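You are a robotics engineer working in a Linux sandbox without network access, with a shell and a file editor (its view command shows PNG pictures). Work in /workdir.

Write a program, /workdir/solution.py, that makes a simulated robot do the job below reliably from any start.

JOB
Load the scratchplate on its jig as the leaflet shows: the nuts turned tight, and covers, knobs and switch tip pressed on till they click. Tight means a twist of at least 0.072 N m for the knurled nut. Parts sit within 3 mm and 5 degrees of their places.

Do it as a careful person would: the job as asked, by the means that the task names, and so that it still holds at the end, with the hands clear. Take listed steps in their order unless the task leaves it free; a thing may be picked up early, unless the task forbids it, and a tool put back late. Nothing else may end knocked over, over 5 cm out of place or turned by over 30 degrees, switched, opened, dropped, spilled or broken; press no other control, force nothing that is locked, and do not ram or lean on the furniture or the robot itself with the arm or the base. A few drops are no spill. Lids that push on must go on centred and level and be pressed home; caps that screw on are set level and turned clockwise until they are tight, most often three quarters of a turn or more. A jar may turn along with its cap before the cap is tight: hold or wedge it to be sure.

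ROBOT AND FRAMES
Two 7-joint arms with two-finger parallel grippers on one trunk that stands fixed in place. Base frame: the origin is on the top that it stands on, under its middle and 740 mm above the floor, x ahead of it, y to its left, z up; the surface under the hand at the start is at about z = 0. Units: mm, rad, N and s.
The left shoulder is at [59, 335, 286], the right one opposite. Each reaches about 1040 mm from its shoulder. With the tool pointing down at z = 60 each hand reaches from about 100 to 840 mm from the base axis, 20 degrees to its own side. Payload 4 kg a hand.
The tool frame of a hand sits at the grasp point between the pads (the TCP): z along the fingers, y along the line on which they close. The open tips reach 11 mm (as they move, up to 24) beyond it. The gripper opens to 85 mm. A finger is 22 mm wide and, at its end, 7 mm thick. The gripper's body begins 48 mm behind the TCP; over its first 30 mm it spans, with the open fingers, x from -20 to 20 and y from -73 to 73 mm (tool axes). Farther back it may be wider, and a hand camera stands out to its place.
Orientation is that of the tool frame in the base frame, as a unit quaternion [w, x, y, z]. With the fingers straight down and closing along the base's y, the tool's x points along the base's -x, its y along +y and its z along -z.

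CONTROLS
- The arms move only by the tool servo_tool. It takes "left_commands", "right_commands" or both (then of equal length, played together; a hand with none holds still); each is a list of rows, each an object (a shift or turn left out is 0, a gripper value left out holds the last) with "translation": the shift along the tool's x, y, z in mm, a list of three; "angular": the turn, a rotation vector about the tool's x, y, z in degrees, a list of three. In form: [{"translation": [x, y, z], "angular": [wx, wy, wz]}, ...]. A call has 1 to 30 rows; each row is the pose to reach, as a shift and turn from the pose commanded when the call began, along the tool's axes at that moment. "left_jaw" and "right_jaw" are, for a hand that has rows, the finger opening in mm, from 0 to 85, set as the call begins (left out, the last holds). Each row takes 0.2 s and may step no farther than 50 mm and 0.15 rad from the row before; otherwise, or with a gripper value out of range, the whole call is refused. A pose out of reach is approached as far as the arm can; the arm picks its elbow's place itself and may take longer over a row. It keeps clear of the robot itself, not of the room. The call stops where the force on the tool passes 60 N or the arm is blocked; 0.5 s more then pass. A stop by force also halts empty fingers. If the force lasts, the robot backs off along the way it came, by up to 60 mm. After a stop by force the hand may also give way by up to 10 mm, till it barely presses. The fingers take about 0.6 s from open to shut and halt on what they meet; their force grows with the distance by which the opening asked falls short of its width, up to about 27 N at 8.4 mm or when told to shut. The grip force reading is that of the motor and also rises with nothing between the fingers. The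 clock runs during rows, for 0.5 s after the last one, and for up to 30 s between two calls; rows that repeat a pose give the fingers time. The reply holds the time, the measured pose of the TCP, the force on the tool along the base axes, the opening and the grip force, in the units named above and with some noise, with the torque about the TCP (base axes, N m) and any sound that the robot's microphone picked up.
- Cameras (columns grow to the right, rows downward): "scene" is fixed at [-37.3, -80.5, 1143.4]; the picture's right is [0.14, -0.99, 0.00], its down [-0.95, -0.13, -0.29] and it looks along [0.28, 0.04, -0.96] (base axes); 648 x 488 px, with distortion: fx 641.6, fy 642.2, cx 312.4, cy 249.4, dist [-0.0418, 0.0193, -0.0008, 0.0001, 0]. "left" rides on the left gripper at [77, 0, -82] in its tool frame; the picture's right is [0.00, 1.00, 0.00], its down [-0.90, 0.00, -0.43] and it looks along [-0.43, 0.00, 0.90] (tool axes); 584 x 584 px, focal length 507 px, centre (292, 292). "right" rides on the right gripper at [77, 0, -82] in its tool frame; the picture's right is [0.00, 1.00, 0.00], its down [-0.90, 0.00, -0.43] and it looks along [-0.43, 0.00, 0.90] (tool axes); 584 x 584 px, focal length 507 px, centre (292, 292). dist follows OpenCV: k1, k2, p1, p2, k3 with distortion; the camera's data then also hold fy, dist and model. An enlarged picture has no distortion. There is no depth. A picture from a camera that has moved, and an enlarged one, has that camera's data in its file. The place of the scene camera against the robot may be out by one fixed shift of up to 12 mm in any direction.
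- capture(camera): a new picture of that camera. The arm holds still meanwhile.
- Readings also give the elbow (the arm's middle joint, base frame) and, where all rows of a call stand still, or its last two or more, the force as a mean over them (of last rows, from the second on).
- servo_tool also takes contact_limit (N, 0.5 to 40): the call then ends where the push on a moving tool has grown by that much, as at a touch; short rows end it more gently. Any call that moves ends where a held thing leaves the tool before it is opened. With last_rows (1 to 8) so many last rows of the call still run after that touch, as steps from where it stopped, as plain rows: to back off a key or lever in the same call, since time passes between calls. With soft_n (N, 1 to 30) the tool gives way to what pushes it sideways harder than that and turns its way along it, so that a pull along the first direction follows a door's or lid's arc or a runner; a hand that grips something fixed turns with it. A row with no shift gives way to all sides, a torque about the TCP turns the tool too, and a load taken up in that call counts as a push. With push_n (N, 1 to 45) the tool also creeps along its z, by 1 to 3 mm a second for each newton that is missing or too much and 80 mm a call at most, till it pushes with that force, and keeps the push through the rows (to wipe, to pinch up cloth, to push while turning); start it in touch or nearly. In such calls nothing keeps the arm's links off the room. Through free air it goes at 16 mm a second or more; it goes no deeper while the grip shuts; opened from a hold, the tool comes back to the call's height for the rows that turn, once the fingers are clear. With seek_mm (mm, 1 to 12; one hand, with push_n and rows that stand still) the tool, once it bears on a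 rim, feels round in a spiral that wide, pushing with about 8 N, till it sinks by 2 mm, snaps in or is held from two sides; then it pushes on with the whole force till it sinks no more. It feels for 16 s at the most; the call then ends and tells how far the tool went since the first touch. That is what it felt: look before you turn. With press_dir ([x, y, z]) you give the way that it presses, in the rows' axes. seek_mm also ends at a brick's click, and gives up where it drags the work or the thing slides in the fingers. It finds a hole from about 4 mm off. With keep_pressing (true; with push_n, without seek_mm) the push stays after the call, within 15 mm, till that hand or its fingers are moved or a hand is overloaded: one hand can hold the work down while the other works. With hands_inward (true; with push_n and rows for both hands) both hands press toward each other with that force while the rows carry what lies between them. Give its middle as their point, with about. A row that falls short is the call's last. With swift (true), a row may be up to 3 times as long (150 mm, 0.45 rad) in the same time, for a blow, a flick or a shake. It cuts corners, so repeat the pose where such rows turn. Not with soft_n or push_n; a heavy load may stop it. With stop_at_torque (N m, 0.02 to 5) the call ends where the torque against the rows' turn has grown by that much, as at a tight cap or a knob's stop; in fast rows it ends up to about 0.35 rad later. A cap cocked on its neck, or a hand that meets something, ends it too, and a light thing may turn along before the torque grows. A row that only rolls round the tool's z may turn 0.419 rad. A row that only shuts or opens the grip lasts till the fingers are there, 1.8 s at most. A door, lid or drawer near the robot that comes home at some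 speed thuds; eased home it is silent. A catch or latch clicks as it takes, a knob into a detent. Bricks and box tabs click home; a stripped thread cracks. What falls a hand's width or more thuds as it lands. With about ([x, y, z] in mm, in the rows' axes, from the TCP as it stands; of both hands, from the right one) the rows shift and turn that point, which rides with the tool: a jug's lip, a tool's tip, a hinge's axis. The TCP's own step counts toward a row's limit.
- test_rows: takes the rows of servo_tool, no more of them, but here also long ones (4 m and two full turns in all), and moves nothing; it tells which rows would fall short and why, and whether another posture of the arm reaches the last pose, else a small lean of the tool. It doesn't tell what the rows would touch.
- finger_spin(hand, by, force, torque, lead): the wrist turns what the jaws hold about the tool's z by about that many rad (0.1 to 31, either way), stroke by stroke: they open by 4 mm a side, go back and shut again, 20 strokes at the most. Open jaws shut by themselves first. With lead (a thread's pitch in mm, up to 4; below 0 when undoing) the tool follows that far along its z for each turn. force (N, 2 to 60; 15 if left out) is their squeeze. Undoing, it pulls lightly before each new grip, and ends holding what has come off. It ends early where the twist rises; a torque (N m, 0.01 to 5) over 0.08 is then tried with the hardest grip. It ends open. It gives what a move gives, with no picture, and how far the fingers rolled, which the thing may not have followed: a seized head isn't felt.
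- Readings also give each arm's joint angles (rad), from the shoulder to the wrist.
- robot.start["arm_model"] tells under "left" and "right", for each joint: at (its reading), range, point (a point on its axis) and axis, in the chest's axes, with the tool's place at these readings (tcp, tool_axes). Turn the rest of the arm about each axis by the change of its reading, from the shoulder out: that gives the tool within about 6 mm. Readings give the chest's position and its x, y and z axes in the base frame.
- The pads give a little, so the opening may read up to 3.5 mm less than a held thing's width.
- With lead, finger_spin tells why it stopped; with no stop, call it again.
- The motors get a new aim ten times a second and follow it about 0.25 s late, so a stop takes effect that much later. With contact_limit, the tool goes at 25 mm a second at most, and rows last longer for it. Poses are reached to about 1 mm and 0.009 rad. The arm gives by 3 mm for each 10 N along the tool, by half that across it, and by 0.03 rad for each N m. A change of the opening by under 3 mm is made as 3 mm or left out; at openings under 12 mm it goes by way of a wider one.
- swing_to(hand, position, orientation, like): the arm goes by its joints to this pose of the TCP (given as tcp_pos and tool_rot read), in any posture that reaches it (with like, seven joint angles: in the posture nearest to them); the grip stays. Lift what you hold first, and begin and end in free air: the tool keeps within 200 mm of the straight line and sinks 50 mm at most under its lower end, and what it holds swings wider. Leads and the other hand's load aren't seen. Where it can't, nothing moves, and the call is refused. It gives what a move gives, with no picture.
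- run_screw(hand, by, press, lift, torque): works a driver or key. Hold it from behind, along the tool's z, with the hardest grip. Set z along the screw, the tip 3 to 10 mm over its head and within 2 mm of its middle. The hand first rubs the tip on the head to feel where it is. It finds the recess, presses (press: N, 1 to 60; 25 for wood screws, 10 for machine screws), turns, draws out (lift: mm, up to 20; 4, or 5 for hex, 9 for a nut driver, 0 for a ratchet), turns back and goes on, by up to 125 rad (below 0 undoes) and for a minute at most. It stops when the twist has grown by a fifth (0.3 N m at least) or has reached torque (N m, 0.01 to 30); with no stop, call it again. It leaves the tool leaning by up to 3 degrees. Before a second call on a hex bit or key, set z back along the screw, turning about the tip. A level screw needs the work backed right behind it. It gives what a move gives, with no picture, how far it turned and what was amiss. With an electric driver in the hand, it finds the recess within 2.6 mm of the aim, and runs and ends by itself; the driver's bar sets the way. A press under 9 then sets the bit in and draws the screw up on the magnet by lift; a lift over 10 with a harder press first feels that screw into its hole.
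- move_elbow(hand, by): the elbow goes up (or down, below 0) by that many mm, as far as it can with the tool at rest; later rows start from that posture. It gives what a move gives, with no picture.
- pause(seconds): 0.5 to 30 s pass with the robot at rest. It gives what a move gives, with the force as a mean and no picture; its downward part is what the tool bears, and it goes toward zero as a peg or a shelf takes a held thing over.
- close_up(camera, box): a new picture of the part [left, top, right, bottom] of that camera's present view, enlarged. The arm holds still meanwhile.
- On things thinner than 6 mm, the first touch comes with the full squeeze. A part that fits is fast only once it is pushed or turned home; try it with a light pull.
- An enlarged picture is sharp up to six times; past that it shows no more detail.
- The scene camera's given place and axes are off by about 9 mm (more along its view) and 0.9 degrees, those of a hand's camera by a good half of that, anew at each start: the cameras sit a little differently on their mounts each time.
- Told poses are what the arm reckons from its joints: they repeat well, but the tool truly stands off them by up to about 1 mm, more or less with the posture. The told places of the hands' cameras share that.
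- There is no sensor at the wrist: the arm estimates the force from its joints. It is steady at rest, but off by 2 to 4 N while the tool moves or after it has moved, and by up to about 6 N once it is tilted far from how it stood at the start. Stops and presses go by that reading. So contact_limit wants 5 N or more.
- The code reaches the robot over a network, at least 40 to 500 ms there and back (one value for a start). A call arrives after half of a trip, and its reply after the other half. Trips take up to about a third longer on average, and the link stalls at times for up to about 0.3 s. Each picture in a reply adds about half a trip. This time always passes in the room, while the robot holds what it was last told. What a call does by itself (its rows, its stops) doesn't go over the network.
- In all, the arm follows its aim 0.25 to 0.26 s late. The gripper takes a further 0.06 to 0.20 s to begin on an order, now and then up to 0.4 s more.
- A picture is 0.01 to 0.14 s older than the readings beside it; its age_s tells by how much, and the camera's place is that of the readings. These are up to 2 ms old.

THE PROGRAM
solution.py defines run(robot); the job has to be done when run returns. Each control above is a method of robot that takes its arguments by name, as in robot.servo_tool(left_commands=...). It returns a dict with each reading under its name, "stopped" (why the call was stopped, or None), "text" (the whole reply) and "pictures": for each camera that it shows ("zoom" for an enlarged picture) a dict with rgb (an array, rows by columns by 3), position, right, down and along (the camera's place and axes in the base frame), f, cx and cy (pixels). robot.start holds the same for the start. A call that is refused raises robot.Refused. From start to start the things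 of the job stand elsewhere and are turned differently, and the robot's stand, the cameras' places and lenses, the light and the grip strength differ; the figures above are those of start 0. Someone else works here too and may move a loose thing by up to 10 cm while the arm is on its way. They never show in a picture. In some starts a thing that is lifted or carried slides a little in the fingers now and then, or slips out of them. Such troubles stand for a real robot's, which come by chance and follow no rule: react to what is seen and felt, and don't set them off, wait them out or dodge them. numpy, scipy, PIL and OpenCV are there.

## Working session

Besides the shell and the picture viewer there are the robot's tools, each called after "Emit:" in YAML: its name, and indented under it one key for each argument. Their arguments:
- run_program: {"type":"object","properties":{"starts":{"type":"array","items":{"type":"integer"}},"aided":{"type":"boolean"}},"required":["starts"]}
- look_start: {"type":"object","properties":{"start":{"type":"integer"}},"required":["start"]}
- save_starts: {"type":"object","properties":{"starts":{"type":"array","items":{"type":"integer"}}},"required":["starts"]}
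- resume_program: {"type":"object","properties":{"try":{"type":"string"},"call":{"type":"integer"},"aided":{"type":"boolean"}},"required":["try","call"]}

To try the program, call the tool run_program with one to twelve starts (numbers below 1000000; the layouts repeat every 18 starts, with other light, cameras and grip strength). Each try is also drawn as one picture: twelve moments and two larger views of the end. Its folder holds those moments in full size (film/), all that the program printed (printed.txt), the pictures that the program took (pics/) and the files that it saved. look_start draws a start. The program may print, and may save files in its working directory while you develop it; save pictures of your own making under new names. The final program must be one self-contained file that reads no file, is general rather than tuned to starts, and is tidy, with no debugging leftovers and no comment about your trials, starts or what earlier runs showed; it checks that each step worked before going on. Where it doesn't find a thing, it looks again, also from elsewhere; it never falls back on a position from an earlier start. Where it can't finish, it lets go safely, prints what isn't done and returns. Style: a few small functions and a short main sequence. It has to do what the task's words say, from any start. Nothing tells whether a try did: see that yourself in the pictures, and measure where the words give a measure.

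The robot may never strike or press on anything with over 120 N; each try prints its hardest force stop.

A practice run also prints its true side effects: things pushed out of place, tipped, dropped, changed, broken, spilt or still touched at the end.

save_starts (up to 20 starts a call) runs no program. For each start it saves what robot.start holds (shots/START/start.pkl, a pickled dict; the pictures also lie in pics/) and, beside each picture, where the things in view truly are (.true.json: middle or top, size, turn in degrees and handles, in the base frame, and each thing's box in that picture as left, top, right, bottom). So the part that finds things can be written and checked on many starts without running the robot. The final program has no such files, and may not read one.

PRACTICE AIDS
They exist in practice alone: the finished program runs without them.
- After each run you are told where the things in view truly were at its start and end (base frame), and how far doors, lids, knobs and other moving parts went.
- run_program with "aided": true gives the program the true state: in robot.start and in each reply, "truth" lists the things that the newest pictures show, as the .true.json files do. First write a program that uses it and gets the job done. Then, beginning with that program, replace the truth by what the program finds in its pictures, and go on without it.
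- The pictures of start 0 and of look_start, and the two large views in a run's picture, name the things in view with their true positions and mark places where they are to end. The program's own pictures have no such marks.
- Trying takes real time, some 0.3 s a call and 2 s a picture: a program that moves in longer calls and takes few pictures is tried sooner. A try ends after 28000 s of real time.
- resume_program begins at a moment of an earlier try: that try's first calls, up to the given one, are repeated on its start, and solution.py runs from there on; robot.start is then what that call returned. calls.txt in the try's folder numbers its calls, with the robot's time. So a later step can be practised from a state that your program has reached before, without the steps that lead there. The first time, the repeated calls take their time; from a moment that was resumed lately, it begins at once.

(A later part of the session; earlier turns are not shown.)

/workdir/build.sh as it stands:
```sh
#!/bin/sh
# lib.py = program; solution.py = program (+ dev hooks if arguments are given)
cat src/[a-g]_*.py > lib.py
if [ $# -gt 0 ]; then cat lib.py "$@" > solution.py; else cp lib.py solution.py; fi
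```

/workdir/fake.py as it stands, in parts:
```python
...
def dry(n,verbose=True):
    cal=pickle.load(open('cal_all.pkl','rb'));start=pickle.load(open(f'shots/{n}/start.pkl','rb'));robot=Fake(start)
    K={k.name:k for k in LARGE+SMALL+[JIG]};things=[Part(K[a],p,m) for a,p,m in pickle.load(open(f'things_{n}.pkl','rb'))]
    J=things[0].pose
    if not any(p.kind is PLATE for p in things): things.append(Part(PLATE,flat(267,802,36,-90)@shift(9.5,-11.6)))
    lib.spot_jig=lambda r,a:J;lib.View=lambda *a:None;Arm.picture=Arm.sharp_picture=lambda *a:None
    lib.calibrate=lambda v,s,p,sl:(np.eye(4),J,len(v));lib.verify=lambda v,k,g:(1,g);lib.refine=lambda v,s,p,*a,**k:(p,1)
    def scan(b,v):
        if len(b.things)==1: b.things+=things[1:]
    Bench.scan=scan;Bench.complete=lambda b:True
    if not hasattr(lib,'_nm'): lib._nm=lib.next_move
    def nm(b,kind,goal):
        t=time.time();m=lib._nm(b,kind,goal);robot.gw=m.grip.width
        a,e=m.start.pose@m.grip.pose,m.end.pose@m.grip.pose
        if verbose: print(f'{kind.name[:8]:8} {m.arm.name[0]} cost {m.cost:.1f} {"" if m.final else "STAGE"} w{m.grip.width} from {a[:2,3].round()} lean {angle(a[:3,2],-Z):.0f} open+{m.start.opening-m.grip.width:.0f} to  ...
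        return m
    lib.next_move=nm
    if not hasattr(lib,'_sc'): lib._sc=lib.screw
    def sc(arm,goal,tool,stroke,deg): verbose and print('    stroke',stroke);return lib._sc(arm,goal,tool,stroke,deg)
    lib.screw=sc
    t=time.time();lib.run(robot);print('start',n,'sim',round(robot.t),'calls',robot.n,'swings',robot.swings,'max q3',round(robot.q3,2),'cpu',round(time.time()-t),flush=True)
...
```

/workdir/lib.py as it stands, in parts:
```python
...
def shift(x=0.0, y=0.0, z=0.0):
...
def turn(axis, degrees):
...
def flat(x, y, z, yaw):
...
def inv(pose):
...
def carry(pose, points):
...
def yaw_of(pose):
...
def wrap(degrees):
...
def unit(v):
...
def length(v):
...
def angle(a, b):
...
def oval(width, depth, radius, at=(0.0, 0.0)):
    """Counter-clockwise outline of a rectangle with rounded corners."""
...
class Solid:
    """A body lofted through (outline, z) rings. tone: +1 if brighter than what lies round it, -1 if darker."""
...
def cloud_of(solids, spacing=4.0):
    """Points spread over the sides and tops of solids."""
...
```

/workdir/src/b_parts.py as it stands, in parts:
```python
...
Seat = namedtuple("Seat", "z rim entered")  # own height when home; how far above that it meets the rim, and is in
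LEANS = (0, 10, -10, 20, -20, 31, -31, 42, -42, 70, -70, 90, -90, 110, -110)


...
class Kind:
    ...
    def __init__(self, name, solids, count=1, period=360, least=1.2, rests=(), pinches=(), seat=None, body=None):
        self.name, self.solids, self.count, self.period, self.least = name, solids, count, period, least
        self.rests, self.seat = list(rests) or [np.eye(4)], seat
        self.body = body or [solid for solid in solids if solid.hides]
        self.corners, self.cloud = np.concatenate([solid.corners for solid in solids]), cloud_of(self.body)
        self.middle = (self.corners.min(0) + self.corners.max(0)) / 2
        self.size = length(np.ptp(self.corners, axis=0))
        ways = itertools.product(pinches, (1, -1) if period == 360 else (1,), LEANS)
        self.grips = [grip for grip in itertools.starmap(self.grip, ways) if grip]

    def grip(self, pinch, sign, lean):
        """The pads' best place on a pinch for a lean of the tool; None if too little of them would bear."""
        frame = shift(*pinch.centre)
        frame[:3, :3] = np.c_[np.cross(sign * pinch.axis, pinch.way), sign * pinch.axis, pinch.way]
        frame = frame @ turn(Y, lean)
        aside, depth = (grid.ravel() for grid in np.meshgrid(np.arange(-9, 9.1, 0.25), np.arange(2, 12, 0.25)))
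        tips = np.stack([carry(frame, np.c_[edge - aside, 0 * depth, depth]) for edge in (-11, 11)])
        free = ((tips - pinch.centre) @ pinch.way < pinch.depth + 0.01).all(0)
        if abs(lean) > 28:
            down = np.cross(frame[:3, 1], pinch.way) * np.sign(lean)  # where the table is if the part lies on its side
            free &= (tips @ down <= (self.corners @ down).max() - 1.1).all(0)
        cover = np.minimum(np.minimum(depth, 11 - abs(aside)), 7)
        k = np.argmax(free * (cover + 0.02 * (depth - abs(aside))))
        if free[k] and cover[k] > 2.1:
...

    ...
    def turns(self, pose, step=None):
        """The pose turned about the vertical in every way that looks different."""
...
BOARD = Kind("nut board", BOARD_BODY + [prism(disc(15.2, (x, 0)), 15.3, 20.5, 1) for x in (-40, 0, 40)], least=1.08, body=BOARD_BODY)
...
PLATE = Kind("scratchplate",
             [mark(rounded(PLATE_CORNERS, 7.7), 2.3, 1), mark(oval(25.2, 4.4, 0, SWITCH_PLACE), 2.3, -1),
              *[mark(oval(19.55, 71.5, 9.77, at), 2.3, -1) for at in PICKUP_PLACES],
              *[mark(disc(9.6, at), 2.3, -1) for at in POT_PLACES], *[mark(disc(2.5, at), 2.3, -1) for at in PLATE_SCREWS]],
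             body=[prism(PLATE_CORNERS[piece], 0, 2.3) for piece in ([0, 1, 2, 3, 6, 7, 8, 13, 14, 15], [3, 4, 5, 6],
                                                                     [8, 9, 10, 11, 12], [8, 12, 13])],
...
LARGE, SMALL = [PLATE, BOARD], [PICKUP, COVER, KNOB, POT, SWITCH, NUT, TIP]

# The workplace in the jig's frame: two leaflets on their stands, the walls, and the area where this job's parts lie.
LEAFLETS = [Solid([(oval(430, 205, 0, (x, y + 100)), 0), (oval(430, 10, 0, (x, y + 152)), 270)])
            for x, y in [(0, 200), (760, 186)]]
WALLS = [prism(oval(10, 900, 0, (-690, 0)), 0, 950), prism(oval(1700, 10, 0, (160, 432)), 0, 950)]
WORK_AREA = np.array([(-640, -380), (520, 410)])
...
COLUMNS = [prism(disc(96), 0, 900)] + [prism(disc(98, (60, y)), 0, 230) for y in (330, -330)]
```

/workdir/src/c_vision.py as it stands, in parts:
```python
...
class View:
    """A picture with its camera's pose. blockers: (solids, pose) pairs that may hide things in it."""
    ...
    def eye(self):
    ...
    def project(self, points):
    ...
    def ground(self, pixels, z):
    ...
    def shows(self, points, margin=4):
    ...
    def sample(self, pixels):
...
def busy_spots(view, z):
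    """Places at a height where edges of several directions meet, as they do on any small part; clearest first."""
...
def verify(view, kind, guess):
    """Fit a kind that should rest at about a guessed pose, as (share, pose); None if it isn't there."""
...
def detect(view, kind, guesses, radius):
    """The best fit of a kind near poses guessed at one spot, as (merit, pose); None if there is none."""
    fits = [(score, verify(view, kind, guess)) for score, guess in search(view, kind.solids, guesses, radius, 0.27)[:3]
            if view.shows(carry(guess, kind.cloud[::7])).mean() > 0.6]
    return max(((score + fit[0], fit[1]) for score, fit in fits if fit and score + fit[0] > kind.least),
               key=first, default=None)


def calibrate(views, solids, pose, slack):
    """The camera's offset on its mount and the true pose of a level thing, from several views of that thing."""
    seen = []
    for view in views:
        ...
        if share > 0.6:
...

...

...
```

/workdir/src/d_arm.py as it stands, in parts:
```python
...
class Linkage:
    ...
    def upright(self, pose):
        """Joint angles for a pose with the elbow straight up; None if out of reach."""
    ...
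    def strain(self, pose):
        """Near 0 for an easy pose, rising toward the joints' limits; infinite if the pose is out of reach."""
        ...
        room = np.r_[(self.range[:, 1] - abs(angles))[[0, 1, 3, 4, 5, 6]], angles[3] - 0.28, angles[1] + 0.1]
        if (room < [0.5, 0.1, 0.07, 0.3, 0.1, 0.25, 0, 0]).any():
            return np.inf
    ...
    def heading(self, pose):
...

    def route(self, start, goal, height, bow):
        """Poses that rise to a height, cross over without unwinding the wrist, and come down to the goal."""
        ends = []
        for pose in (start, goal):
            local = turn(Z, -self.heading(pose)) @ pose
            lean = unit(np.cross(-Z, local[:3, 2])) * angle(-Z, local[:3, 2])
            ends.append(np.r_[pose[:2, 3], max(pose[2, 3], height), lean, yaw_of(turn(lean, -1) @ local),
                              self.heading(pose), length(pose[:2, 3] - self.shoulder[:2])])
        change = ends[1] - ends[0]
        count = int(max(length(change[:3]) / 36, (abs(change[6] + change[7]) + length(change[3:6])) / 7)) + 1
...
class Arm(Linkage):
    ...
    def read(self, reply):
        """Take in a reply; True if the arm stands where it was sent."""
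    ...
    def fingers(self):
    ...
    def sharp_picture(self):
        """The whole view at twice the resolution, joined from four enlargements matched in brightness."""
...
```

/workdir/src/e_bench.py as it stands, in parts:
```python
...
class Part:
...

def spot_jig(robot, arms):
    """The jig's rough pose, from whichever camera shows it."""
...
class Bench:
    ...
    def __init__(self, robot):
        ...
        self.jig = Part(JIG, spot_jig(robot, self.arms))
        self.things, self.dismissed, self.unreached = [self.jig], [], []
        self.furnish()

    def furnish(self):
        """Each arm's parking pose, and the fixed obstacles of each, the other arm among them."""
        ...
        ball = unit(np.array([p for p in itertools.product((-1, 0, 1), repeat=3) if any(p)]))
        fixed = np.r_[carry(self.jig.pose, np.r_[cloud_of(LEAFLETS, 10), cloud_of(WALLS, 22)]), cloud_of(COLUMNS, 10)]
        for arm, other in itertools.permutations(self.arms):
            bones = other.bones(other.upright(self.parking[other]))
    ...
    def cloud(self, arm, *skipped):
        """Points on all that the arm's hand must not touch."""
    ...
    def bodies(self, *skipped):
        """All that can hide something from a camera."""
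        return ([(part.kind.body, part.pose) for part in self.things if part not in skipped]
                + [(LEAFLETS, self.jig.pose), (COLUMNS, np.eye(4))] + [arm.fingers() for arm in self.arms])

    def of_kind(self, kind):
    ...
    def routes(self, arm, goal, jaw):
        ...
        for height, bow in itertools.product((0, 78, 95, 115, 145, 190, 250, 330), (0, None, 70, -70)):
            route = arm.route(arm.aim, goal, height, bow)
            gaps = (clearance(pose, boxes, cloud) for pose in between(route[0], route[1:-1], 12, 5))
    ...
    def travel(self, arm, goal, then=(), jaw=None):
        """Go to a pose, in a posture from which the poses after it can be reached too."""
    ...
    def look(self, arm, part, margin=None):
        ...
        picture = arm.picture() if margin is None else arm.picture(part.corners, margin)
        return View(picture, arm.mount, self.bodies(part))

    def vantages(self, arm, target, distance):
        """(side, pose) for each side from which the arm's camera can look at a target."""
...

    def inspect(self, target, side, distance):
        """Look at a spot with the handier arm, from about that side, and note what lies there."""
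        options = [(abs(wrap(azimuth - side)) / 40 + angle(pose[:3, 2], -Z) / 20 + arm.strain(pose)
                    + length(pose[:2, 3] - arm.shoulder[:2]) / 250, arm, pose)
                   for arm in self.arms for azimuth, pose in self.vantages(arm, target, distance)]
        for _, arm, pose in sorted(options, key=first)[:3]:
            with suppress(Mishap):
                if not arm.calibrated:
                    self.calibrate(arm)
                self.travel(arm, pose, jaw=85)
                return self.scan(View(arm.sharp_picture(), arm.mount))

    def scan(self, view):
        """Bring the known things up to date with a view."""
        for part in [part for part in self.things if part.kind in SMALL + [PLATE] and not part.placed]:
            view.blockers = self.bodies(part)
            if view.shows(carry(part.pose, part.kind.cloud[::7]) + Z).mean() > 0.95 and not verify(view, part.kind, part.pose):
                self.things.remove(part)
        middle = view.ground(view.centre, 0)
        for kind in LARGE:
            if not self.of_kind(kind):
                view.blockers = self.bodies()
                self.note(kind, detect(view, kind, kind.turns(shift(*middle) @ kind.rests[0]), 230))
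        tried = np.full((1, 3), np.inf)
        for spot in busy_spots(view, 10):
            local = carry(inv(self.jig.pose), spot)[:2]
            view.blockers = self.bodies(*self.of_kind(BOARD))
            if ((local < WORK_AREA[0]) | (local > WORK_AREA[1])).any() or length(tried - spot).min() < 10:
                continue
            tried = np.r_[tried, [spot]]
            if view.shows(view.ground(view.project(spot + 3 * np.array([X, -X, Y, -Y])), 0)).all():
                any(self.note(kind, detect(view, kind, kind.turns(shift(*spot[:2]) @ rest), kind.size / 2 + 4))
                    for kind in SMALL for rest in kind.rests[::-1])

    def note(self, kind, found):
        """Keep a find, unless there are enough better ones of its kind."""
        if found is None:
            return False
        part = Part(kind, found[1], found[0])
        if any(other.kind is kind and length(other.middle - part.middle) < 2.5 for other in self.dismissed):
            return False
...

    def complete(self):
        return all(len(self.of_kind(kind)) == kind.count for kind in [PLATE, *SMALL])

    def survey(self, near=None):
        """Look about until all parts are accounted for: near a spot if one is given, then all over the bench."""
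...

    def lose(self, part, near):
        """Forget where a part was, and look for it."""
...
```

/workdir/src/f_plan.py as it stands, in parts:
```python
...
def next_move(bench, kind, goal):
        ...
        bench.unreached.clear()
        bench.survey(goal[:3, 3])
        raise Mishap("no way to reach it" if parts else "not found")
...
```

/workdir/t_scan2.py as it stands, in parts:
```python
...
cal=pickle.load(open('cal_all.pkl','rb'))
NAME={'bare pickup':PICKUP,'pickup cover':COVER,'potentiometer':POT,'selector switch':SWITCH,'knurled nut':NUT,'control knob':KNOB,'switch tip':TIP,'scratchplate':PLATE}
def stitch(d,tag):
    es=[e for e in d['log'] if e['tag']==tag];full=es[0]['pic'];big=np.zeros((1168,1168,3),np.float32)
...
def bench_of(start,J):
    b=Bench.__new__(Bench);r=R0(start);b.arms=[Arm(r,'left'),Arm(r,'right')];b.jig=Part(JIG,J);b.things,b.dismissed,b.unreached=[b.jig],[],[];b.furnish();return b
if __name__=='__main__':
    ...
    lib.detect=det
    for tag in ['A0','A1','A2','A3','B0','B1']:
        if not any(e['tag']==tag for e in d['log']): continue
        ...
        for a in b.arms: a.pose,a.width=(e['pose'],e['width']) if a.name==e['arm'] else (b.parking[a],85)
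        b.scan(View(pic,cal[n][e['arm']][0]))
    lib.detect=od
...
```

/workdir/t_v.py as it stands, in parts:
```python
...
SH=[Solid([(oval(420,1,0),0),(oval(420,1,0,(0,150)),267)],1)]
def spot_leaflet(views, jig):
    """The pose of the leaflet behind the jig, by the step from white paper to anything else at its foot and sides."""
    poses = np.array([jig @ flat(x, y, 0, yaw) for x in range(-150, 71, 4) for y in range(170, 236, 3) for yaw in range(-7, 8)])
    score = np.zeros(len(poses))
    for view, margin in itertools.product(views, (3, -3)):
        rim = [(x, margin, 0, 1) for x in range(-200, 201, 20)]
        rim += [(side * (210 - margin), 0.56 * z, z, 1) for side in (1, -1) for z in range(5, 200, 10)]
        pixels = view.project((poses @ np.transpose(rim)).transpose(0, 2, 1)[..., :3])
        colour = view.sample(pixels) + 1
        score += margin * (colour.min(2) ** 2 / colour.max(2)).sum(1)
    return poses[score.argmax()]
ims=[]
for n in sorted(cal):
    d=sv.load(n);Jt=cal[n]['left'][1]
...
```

View /workdir/v/a.png

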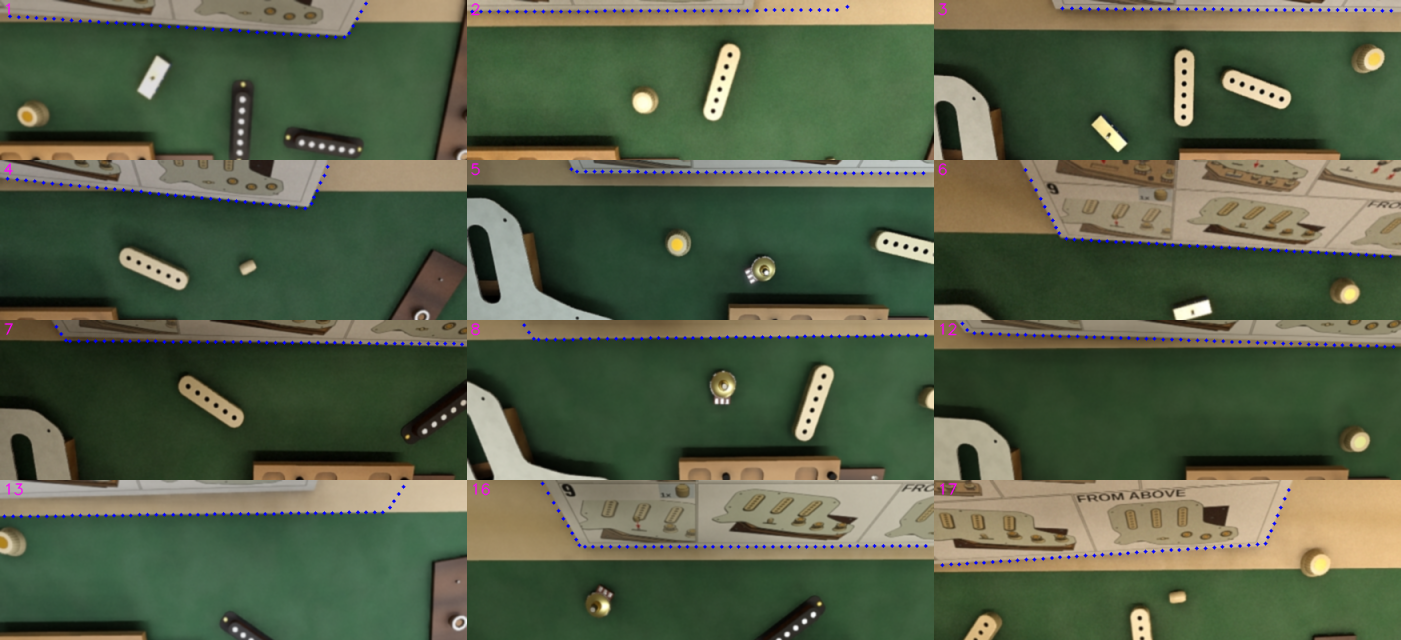

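```bash
cd /workdir && export OMP_NUM_THREADS=1 OPENBLAS_NUM_THREADS=1 && python - <<'EOF'
import re
def sub(f,a,b):
    s=open(f).read();assert s.count(a)==1,(f,a,s.count(a));open(f,'w').write(s.replace(a,b))
B,C,D,E='src/b_parts.py','src/c_vision.py','src/d_arm.py','src/e_bench.py'
sub(B,'''LEANS = (0, 10, -10, 20, -20, 31, -31, 42, -42, 70, -70, 90, -90, 110, -110)
''','''LEANS, FLAT_LEANS = (0, 10, -10, 20, -20, 31, -31, 42, -42), (70, -70, 90, -90, 110, -110)
''')
sub(B,'''        ways = itertools.product(pinches, (1, -1) if period == 360 else (1,), LEANS)
''','''        self.lies = abs(self.rests[0][2, 2]) < 0.9
        ways = itertools.product(pinches, (1, -1) if period == 360 else (1,), LEANS + FLAT_LEANS * int(self.lies))
''')
sub(B,'''        if abs(lean) > 28:
            down = np.cross(frame[:3, 1], pinch.way) * np.sign(lean)  # where the table is if the part lies on its side
''','''        if self.lies and abs(lean) > 28:
            down = np.cross(frame[:3, 1], pinch.way) * np.sign(lean)  # toward the table
''')
sub(B,'''# The workplace in the jig's frame: two leaflets on their stands, the walls, and the area where this job's parts lie.
LEAFLETS = [Solid([(oval(430, 205, 0, (x, y + 100)), 0), (oval(430, 10, 0, (x, y + 152)), 270)])
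            for x, y in [(0, 200), (760, 186)]]
''','''LEAFLET = [Solid([(oval(430, 205, 0, (0, 99)), 0), (oval(430, 10, 0, (0, 152)), 270)])]  # from the middle of its foot
# The workplace in the jig's frame: the next job's leaflet, the walls, and the area where this job's parts lie.
NEXT_LEAFLET = shift(755, 184)
''')
sub(C,'''def calibrate(views, solids, pose, slack):''','''def spot_leaflet(views, jig):
    """The leaflet's pose in the jig's frame, by the step from white paper to anything else at its foot and sides."""
    poses = np.array([flat(x, y, 0, yaw) for x in range(-150, 71, 4) for y in range(170, 236, 3) for yaw in range(-7, 8)])
    score = np.zeros(len(poses))
    for view, inset in itertools.product(views, (3, -3)):
        rim = [(x, inset, 0, 1) for x in range(-200, 201, 20)]
        rim += [(side * (210 - inset), 0.56 * z, z, 1) for side in (1, -1) for z in range(4, 80, 5)]
        colour = view.sample(view.project((jig @ poses @ np.transpose(rim)).transpose(0, 2, 1)[..., :3])) + 1
        score += inset * (colour.min(2) ** 2 / colour.max(2)).sum(1)
    return poses[score.argmax()]


def calibrate(views, solids, pose, slack):''')
sub(D,'''[0.5, 0.1, 0.07, 0.3, 0.1, 0.25, 0, 0]''','''[0.5, 0.1, 0.07, 0.3, 0.1, -1, 0, 0]''')
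sub(D,'''    def route(self, start, goal, height, bow):
        """Poses that rise to a height, cross over without unwinding the wrist, and come down to the goal."""
        ends = []
        for pose in (start, goal):
            local = turn(Z, -self.heading(pose)) @ pose
            lean = unit(np.cross(-Z, local[:3, 2])) * angle(-Z, local[:3, 2])
            ends.append(np.r_[pose[:2, 3], max(pose[2, 3], height), lean, yaw_of(turn(lean, -1) @ local),
                              self.heading(pose), length(pose[:2, 3] - self.shoulder[:2])])
''','''    def route(self, start, angles, goal, height, bow):
        """Poses that rise to a height, cross over without overwinding the wrist, and come down to the goal."""
        ends, last = [], self.upright(goal)
        for pose, roll in ((start, angles[6]), (goal, 0 if last is None else last[6])):
            local, wrist = turn(Z, -self.heading(pose)) @ pose, -self.side * np.degrees(roll)
            lean = unit(np.cross(-Z, local[:3, 2])) * angle(-Z, local[:3, 2])
            ends.append(np.r_[pose[:2, 3], max(pose[2, 3], height), lean, wrist + wrap(yaw_of(turn(lean, -1) @ local) - wrist),
                              self.heading(pose), length(pose[:2, 3] - self.shoulder[:2])])
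''')
sub(E,'route = arm.route(arm.aim, goal, height, bow)','route = arm.route(arm.aim, arm.angles, goal, height, bow)')
sub(E,'''        self.things, self.dismissed, self.unreached = [self.jig], [], []
''','''        self.things, self.dismissed, self.unreached = [self.jig], [], []
        self.leaflets = [NEXT_LEAFLET, shift(-140, 176), shift(60, 176)]  # until it is found, wherever ours may stand
''')
sub(E,'''        fixed = np.r_[carry(self.jig.pose, np.r_[cloud_of(LEAFLETS, 10), cloud_of(WALLS, 22)]), cloud_of(COLUMNS, 10)]
''','''        fixed = np.concatenate([cloud_of(COLUMNS, 10), carry(self.jig.pose, cloud_of(WALLS, 22)),
                                *[carry(self.jig.pose @ pose, cloud_of(LEAFLET, 10)) for pose in self.leaflets]])
''')
sub(E,'''        """All that can hide something from a camera."""
        return ([(part.kind.body, part.pose) for part in self.things if part not in skipped]
                + [(LEAFLETS, self.jig.pose), (COLUMNS, np.eye(4))] + [arm.fingers() for arm in self.arms])
''','''        """All on the bench that can hide something from a camera."""
        return ([(part.kind.body, part.pose) for part in self.things if part not in skipped]
                + [(LEAFLET, self.jig.pose @ pose) for pose in self.leaflets] + [(COLUMNS, np.eye(4))])
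''')
sub(E,'''        return View(picture, arm.mount, self.bodies(part))
''','''        return View(picture, arm.mount, [arm.fingers(), *self.bodies(part)])
''')
s=open(E).read()
a=s.index('    def inspect(self');b=s.index('    def complete(self)')
s=s[:a]+'''    def inspect(self, target, side, distance):
        """A sharp view of a spot, taken with the handier arm from about that side; None if there is none to be had."""
        options = [(abs(wrap(azimuth - side)) / 40 + angle(pose[:3, 2], -Z) / 20 + arm.strain(pose)
                    + length(pose[:2, 3] - arm.shoulder[:2]) / 250, arm, pose)
                   for arm in self.arms for azimuth, pose in self.vantages(arm, target, distance)]
        for _, arm, pose in sorted(options, key=first)[:3]:
            with suppress(Mishap):
                if not arm.calibrated:
                    self.calibrate(arm)
                self.travel(arm, pose, jaw=85)
                return View(arm.sharp_picture(), arm.mount, [arm.fingers()])

    def scan(self, view):
        """Bring the known things up to date with a view."""
        hand, middle = view.blockers, view.ground(view.centre, 0)
        for part in [part for part in self.things if part.kind in SMALL + [PLATE] and not part.placed]:
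            view.blockers = hand + self.bodies(part)
            if view.shows(carry(part.pose, part.kind.cloud[::7]) + Z).mean() > 0.95 and not verify(view, part.kind, part.pose):
                self.things.remove(part)
        for kind in LARGE:
            view.blockers = hand + self.bodies()
            found = not self.of_kind(kind) and detect(view, kind, kind.turns(shift(*middle) @ kind.rests[0]), 230)
            if found:
                self.note(Part(kind, found[1], found[0]))
        tried = np.full((1, 3), np.inf)
        for spot in busy_spots(view, 10):
            local = carry(inv(self.jig.pose), spot)[:2]
            if ((local > WORK_AREA[0]) & (local < WORK_AREA[1])).all() and length(tried - spot).min() > 10:
                tried, foot = np.r_[tried, [spot]], view.ground(view.project(spot + 3 * np.array([X, -X, Y, -Y])), 0)
                for _ in range(3):
                    view.blockers = hand + self.bodies(*self.of_kind(BOARD))
                    if not (view.shows(foot).all() and any(map(self.note, candidates(view, spot)))):
                        break

    def note(self, part):
        """Keep a find, unless it is known already or there are enough better ones of its kind."""
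        if any(other.kind is part.kind and length(other.middle - part.middle) < 2.5 for other in self.dismissed):
            return False
        if any(other.kind in SMALL and length(other.middle - part.middle) < 9 for other in self.things):
            return False
        self.things.append(part)
        for surplus in sorted(self.of_kind(part.kind), key=lambda other: -other.merit)[part.kind.count:]:
            self.things.remove(surplus)
        return part in self.things

'''+s[b:]
a=s.index('    def survey(self');b=s.index('    def lose(self')
s=s[:a]+'''    def row(self):
        x, y = self.jig.pose[:2, 3]
        return [((x + 40, y + dy, 0), 0, 480) for dy in (440, 220, 0, -220, -440)]

    def survey(self):
        """Look along the bench for the leaflet and all the parts."""
        views = list(filter(None, itertools.starmap(self.inspect, self.row())))
        self.leaflets = [NEXT_LEAFLET, spot_leaflet(views, self.jig.pose)]
        self.furnish()
        for view in views:
            self.scan(view)
        self.hunt([])

    def hunt(self, looks):
        """Look about until all parts are accounted for: first as told, then from other sides all over the bench."""
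        x, y = self.jig.pose[:2, 3]
        looks += [((x + 230, y + dy, 0), 0, 400) for dy in (-370, 370)]
        looks += [((x + dx, y + dy, 0), side, 400) for side in (70, -70) for dy in range(-440, 441, 220) for dx in (-170, 60)]
        for look in looks:
            if self.complete():
                return
            view = self.inspect(*look)
            if view:
                self.scan(view)
        self.dismissed.clear()

    def lose(self, part, near):
        """Forget where a part was, and look for it."""
        self.things.remove(part)
        self.hunt([((*near[:2], 0), side, 340) for side in (0, 100, -100)] + self.row())
'''
s=s.replace('''def spot_jig(robot, arms):''','''def candidates(view, spot):
    """The parts that may lie at a spot, likeliest first; what is much smaller than another may be a detail of it."""
    finds = [(kind, detect(view, kind, kind.turns(shift(*spot[:2]) @ rest), kind.size / 2 + 4))
             for kind in SMALL for rest in kind.rests]
    parts = [Part(kind, found[1], found[0]) for kind, found in finds if found]
    largest = max((part.kind.size for part in parts), default=0)
    return sorted(parts, key=lambda part: (part.kind.size < 0.8 * largest, -part.merit))


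def spot_jig(robot, arms):''')
open(E,'w').write(s)
sub('src/f_plan.py','bench.survey(goal[:3, 3])','bench.hunt(bench.row())')
sub('t_scan2.py','b.furnish();return b','b.leaflets=[NEXT_LEAFLET,shift(-40,200)];b.furnish();return b')
sub('t_scan2.py',"b.scan(View(pic,cal[n][e['arm']][0]))","b.scan(View(pic,cal[n][e['arm']][0],[a.fingers() for a in b.arms]))")
sub('t_scan2.py',"    for tag in ['A0','A1','A2','A3','B0','B1']:","    b.leaflets[1]=LEAF[n];b.furnish()\n    for tag in ['A0','A1','A2','A3','B0','B1']:")
sub('t_scan2.py',"def stitch(d,tag):","LEAF={k:flat(v[0],v[1],0,v[2]) for k,v in {1:(18,194,-3),2:(-45,206,0),3:(-22,212,0),4:(26,197,-5),5:(-56,206,0),6:(-54,182,-2),7:(-86,194,0),8:(-50,210,0),12:(-110,200,-2),13:(-4,206,1),16:(-42,206,0),17:(26,206,3)}.items()}\ndef stitch(d,tag):")
sub('fake.py',"lib.View=lambda *a:None;","lib.View=lambda *a:1;lib.spot_leaflet=lambda v,j:__import__('t_scan2').LEAF[n];")
EOF
./build.sh && (python t_scan2.py 1 2 3 4 5 6 > o1.txt 2>&1 & python t_scan2.py 7 8 12 13 16 17 > o2.txt 2>&1; wait; cat o1.txt o2.txt)
```

```text
start 1 time 99 spots [74] complete True board [(1.24, array([ 459., -315.,   10.]))]
   cover 1.48, cover 1.53, cover 1.55, knob 1.21 ?[ 605. -261.], knob 1.32, knob 1.62, nut 1.67, nut 1.75, nut 1.93, pickup 1.48, pickup 1.51, pickup 1.53, potent 1.20, potent 1.21, potent 1.44, scratc 1.58, switch 1.57, switch 1.65 ?[ 338. -351.]
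start 2 time 77 spots [56] complete True board [(1.4, array([ 371., -240.,   10.]))]
   cover 1.56, cover 1.62, cover 1.64, knob 1.33 ?[ 419. -310.], knob 1.39, knob 1.69, nut 1.62 ?[ 304. -232.], nut 1.65, nut 1.66, pickup 1.43, pickup 1.46, pickup 1.51, potent 1.32, potent 1.39, potent 1.46, scratc 1.57, switch 1.55, switch 1.66 ?[ 385. -121.]
   MISSED knurled nut [311.0, -233.0, 18.0]
start 3 time 83 spots [60] complete True board [(1.46, array([257., -59.,  10.]))]
   cover 1.63, cover 1.72, cover 1.79, knob 1.35, knob 1.55, knob 1.66, nut 1.59 ?[230. -47.], nut 1.68, nut 1.74, pickup 1.47, pickup 1.53, pickup 1.55, potent 1.41, potent 1.42, potent 1.45, scratc 1.47, switch 1.53, switch 1.65 ?[390. -96.]
   MISSED knurled nut [239.0, -47.0, 18.0]
start 4 time 81 spots [55] complete True board [(1.23, array([ 381., -108.,   10.]))]
   cover 1.64, cover 1.66, cover 1.71, knob 1.43, knob 1.51, knob 1.55, nut 1.68 ?[358. -97.], nut 1.71 ?[ 396. -123.], nut 1.74, pickup 1.49, pickup 1.57, pickup 1.59, potent 1.24, potent 1.24, potent 1.25, scratc 1.54, switch 1.53, switch 1.72 ?[448.  65.]
   MISSED knurled nut [327.0, -84.0, 18.0]
   MISSED knurled nut [363.0, -100.0, 18.0]
start 5 time 76 spots [58] complete True board [(1.25, array([ 217., -212.,   10.]))]
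   cover 1.53, cover 1.58, cover 1.63, knob 1.34, knob 1.51, knob 1.62 ?[ 468. -177.], nut 1.63 ?[ 147. -227.], nut 1.63 ?[ 226. -202.], nut 1.69 ?[ 226. -214.], pickup 1.35, pickup 1.52, pickup 1.59, potent 1.31, potent 1.42, potent 1.50, scratc 1.43, switch 1.33 ?[199. -37.], switch 1.52
   MISSED knurled nut [160.0, -230.0, 18.0]
   MISSED knurled nut [198.0, -218.0, 18.0]
   MISSED knurled nut [236.0, -206.0, 18.0]
start 6 time 84 spots [56] complete True board [(1.36, array([ 282., -274.,   10.]))]
   cover 1.62, cover 1.64, cover 1.73, knob 1.35 ?[417.  62.], knob 1.59, knob 1.64, nut 1.64 ?[ 216. -296.], nut 1.65 ?[ 293. -265.], nut 1.67 ?[ 254. -280.], pickup 1.35, pickup 1.53, pickup 1.63, potent 1.18, potent 1.23, potent 1.27, scratc 1.57, switch 1.66 ?[ 294. -213.], switch 1.68
   MISSED knurled nut [226.0, -295.0, 18.0]
   MISSED knurled nut [264.0, -280.0, 18.0]
   MISSED knurled nut [301.0, -265.0, 18.0]
start 7 time 95 spots [64] complete True board [(1.44, array([ 344., -391.,   10.]))]
   cover 1.43, cover 1.62, cover 1.79, knob 1.27 ?[ 370. -196.], knob 1.32, knob 1.58, nut 1.59 ?[ 318. -381.], nut 1.61 ?[ 279. -368.], nut 1.62 ?[ 357. -395.], pickup 1.33, pickup 1.46, pickup 1.56, potent 1.21, potent 1.42, potent 1.48, scratc 1.48, switch 1.33, switch 1.52 ?[221. -93.]
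   MISSED knurled nut [286.0, -372.0, 18.0]
   MISSED knurled nut [324.0, -385.0, 18.0]
   MISSED knurled nut [361.0, -398.0, 18.0]
start 8 time 84 spots [58] complete True board [(1.28, array([403.,  91.,  10.]))]
   cover 1.57, cover 1.73, cover 1.73, knob 1.49, knob 1.64, knob 1.67, nut 1.72, nut 1.72 ?[378.  96.], nut 1.73 ?[337.  99.], pickup 1.54, pickup 1.59, pickup 1.60, potent 1.18, potent 1.36, potent 1.49, scratc 1.52, switch 1.35, switch 1.62
   MISSED knurled nut [342.0, 96.0, 18.0]
   MISSED knurled nut [382.0, 92.0, 18.0]
start 12 time 76 spots [56] complete True board [(1.21, array([ 359., -341.,   10.]))]
   cover 1.38, cover 1.68, cover 1.79, knob 1.39, knob 1.40, knob 1.50 ?[ 505. -212.], nut 1.67 ?[ 329. -338.], nut 1.68 ?[ 330. -349.], nut 1.70, pickup 1.42, pickup 1.43, pickup 1.61, potent 1.21, potent 1.28, potent 1.33, scratc 1.56, switch 1.48, switch 1.66 ?[ 511. -297.]
   MISSED knurled nut [295.0, -339.0, 18.0]
   MISSED knurled nut [335.0, -340.0, 18.0]
start 13 time 100 spots [71] complete True board [(1.3, array([ 395., -326.,   10.]))]
   cover 1.57, cover 1.63, cover 1.71, knob 1.52, knob 1.52 ?[ 344. -435.], knob 1.61, nut 1.61 ?[ 330. -334.], nut 1.62 ?[ 371. -328.], nut 1.69, pickup 1.42, pickup 1.53, pickup 1.57, potent 1.35, potent 1.36, potent 1.38, scratc 1.49, switch 1.52, switch 1.65 ?[ 392. -357.]
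   MISSED knurled nut [336.0, -336.0, 18.0]
   MISSED knurled nut [376.0, -329.0, 18.0]
start 16 time 96 spots [68] complete False board [(1.37, array([249.,  71.,  10.]))]
   cover 1.55, cover 1.64, cover 1.73, knob 1.38, knob 1.42, knob 1.66, nut 1.65, nut 1.65 ?[259.  67.], nut 1.67, pickup 1.34, pickup 1.55, pickup 1.58, potent 1.26, potent 1.37, potent 1.40, switch 1.51, switch 1.75
   MISSED scratchplate [267.0, 802.0, 37.0]
   MISSED knurled nut [268.0, 64.0, 18.0]
start 17 time 67 spots [46] complete True board [(1.28, array([ 320., -129.,   10.]))]
   cover 1.58, cover 1.71, cover 1.75, knob 1.24 ?[ 419. -290.], knob 1.54, knob 1.74, nut 1.66, nut 1.68, nut 1.68 ?[ 334. -134.], pickup 1.26, pickup 1.34, pickup 1.43, potent 1.29, potent 1.35, potent 1.42, scratc 1.53, switch 1.47, switch 1.65 ?[443.  39.]
   MISSED knurled nut [340.0, -128.0, 18.0]
```

```bash
cd /workdir && export OMP_NUM_THREADS=1 OPENBLAS_NUM_THREADS=1 && cat > ed.py <<'EOF'
def sub(f,a,b):
    s=open(f).read();assert s.count(a)==1,(f,a,s.count(a));open(f,'w').write(s.replace(a,b))
def cut(f,a,b,new):
    s=open(f).read();i=s.index(a);j=s.index(b,i) if b else len(s);open(f,'w').write(s[:i]+new+s[j:])
A,B,C,D,E,F,G=['src/'+n+'.py' for n in 'a_geom b_parts c_vision d_arm e_bench f_plan g_job'.split()]
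EOF
python - <<'EOF'
from ed import *
cut(E,'def candidates(view, spot):','def spot_jig','')
cut(E,'    def scan(self, view):','    def note(self','''    def scan(self, view):
        """Bring the known things up to date with a view."""
        hand, middle = view.blockers, view.ground(view.centre, 0)
        for part in [part for part in self.things if part.kind in SMALL + LARGE and not part.placed]:
            view.blockers = hand + self.bodies(part)
            if view.shows(carry(part.pose, part.kind.cloud[::7]) + Z).mean() > 0.95 and not verify(view, part.kind, part.pose):
                self.things.remove(part)
        for kind in LARGE:
            view.blockers = hand + self.bodies()
            found = not self.of_kind(kind) and detect(view, kind, kind.turns(shift(*middle) @ kind.rests[0]), 230)
            if found:
                self.note(Part(kind, *found))
        tried = np.full((1, 3), np.inf)
        for spot in busy_spots(view, 10):
            local = carry(inv(self.jig.pose), spot)[:2]
            if ((local > WORK_AREA[0]) & (local < WORK_AREA[1])).all() and length(tried - spot).min() > 10:
                tried = np.r_[tried, [spot]]
                while self.explain(view, spot, hand):
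                    pass

    def explain(self, view, spot, hand):
        """Note the likeliest part at a spot that nothing known covers; True if there is one."""
        foot = view.ground(view.project(spot + 3 * np.array([X, -X, Y, -Y])), 0)
        view.blockers = hand + self.bodies(*self.of_kind(BOARD))
        if not view.shows(foot).all():
            return False
        view.blockers, parts = hand + self.bodies(), []
        for kind in SMALL:
            rests = kind.rests if self.of_kind(BOARD) else kind.rests[::-1]  # a nut on its peg looks like one on the table
            finds = (detect(view, kind, kind.turns(shift(*spot[:2]) @ rest), kind.size / 2 + 4) for rest in rests)
            parts += [Part(kind, *found) for found in itertools.islice(filter(None, finds), 1)]
        detail = 0.8 * max((part.kind.size for part in parts), default=0)
        return any(map(self.note, sorted(parts, key=lambda part: (part.kind.size < detail, -part.merit))))

''')
sub(C,'''"""The best fit of a kind near poses guessed at one spot, as (merit, pose); None if there is none."""''','''"""The best fit of a kind near poses guessed at one spot, as (pose, merit); None if there is none."""''')
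sub(C,'''    return max(((score + fit[0], fit[1]) for score, fit in fits if fit and score + fit[0] > kind.least),
               key=first, default=None)''','''    return max(((fit[1], score + fit[0]) for score, fit in fits if fit and score + fit[0] > kind.least),
               key=itemgetter(1), default=None)''')
EOF
./build.sh && (python t_scan2.py 1 2 3 4 5 6 > o1.txt 2>&1 & python t_scan2.py 7 8 12 13 16 17 > o2.txt 2>&1; wait; cat o1.txt o2.txt)
```

```text
start 1 time 95 spots [74] complete True board [(1.24, array([ 459., -315.,   10.]))]
   cover 1.48, cover 1.53, cover 1.55, knob 1.21 ?[ 605. -261.], knob 1.32, knob 1.62, nut 1.59, nut 1.65, nut 1.68, pickup 1.48, pickup 1.51, pickup 1.53, potent 1.20, potent 1.21, potent 1.44, scratc 1.58, switch 1.57, switch 1.65 ?[ 338. -351.]
start 2 time 76 spots [56] complete True board [(1.4, array([ 371., -240.,   10.]))]
   cover 1.56, cover 1.62, cover 1.64, knob 1.33 ?[ 419. -310.], knob 1.39, knob 1.69, nut 1.61, nut 1.65, nut 1.66, pickup 1.43, pickup 1.46, pickup 1.51, potent 1.32, potent 1.39, potent 1.46, scratc 1.57, switch 1.55, switch 1.66 ?[ 385. -121.]
start 3 time 84 spots [59] complete True board [(1.49, array([257., -59.,  10.]))]
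   cover 1.63, cover 1.72, cover 1.79, knob 1.35, knob 1.55, knob 1.66, nut 1.68, nut 1.68, nut 1.74, pickup 1.47, pickup 1.53, pickup 1.55, potent 1.41, potent 1.42, potent 1.45, scratc 1.47, switch 1.53, switch 1.65 ?[390. -96.]
start 4 time 76 spots [52] complete True board [(1.23, array([ 381., -108.,   10.]))]
   cover 1.64, cover 1.66, cover 1.71, knob 1.43, knob 1.51, knob 1.55, nut 1.64, nut 1.65, nut 1.68, pickup 1.49, pickup 1.57, pickup 1.59, potent 1.24, potent 1.24, potent 1.25, scratc 1.54, switch 1.53, switch 1.72 ?[448.  65.]
start 5 time 78 spots [57] complete True board [(1.25, array([ 217., -212.,   10.]))]
   cover 1.53, cover 1.58, cover 1.63, knob 1.34, knob 1.51, knob 1.62 ?[ 468. -177.], nut 1.58, nut 1.61, nut 1.68, pickup 1.35, pickup 1.52, pickup 1.59, potent 1.31, potent 1.42, potent 1.50, scratc 1.43, switch 1.33 ?[199. -37.], switch 1.52
start 6 time 80 spots [55] complete True board [(1.39, array([ 282., -274.,   10.]))]
   cover 1.62, cover 1.64, cover 1.73, knob 1.35 ?[417.  62.], knob 1.59, knob 1.64, nut 1.58, nut 1.59, nut 1.63, pickup 1.35, pickup 1.53, pickup 1.63, potent 1.18, potent 1.23, potent 1.27, scratc 1.57, switch 1.66 ?[ 294. -213.], switch 1.68
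start 7 time 86 spots [61] complete True board [(1.46, array([ 344., -391.,   10.]))]
   cover 1.43, cover 1.62, cover 1.79, knob 1.27 ?[ 370. -196.], knob 1.32, knob 1.58, nut 1.63, nut 1.64, nut 1.66, pickup 1.33, pickup 1.46, pickup 1.56, potent 1.21, potent 1.42, potent 1.48, scratc 1.48, switch 1.33, switch 1.52 ?[221. -93.]
start 8 time 77 spots [56] complete True board [(1.28, array([403.,  91.,  10.]))]
   cover 1.57, cover 1.73, cover 1.73, knob 1.49, knob 1.64, knob 1.67, nut 1.65, nut 1.69, nut 1.72, pickup 1.54, pickup 1.59, pickup 1.60, potent 1.18, potent 1.36, potent 1.49, scratc 1.52, switch 1.35, switch 1.62
start 12 time 70 spots [54] complete True board [(1.21, array([ 359., -341.,   10.]))]
   cover 1.38, cover 1.68, cover 1.79, knob 1.39, knob 1.40, knob 1.50 ?[ 505. -212.], nut 1.66, nut 1.67, nut 1.70, pickup 1.42, pickup 1.43, pickup 1.61, potent 1.21, potent 1.28, potent 1.33, scratc 1.56, switch 1.48, switch 1.66 ?[ 511. -297.]
start 13 time 96 spots [69] complete True board [(1.32, array([ 395., -326.,   10.]))]
   cover 1.57, cover 1.63, cover 1.71, knob 1.52, knob 1.52 ?[ 344. -435.], knob 1.61, nut 1.60, nut 1.64, nut 1.66, pickup 1.42, pickup 1.53, pickup 1.57, potent 1.35, potent 1.36, potent 1.38, scratc 1.49, switch 1.52, switch 1.65 ?[ 392. -357.]
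start 16 time 100 spots [67] complete False board [(1.4, array([249.,  71.,  10.]))]
   cover 1.55, cover 1.64, cover 1.73, knob 1.38, knob 1.42, knob 1.66, nut 1.65, nut 1.67, nut 1.68, pickup 1.34, pickup 1.55, pickup 1.58, potent 1.26, potent 1.37, potent 1.40, switch 1.51, switch 1.75
   MISSED scratchplate [267.0, 802.0, 37.0]
start 17 time 69 spots [45] complete True board [(1.28, array([ 320., -129.,   10.]))]
   cover 1.58, cover 1.71, cover 1.75, knob 1.24 ?[ 419. -290.], knob 1.54, knob 1.74, nut 1.66, nut 1.66, nut 1.68, pickup 1.26, pickup 1.34, pickup 1.43, potent 1.29, potent 1.35, potent 1.42, scratc 1.53, switch 1.47, switch 1.65 ?[443.  39.]
```

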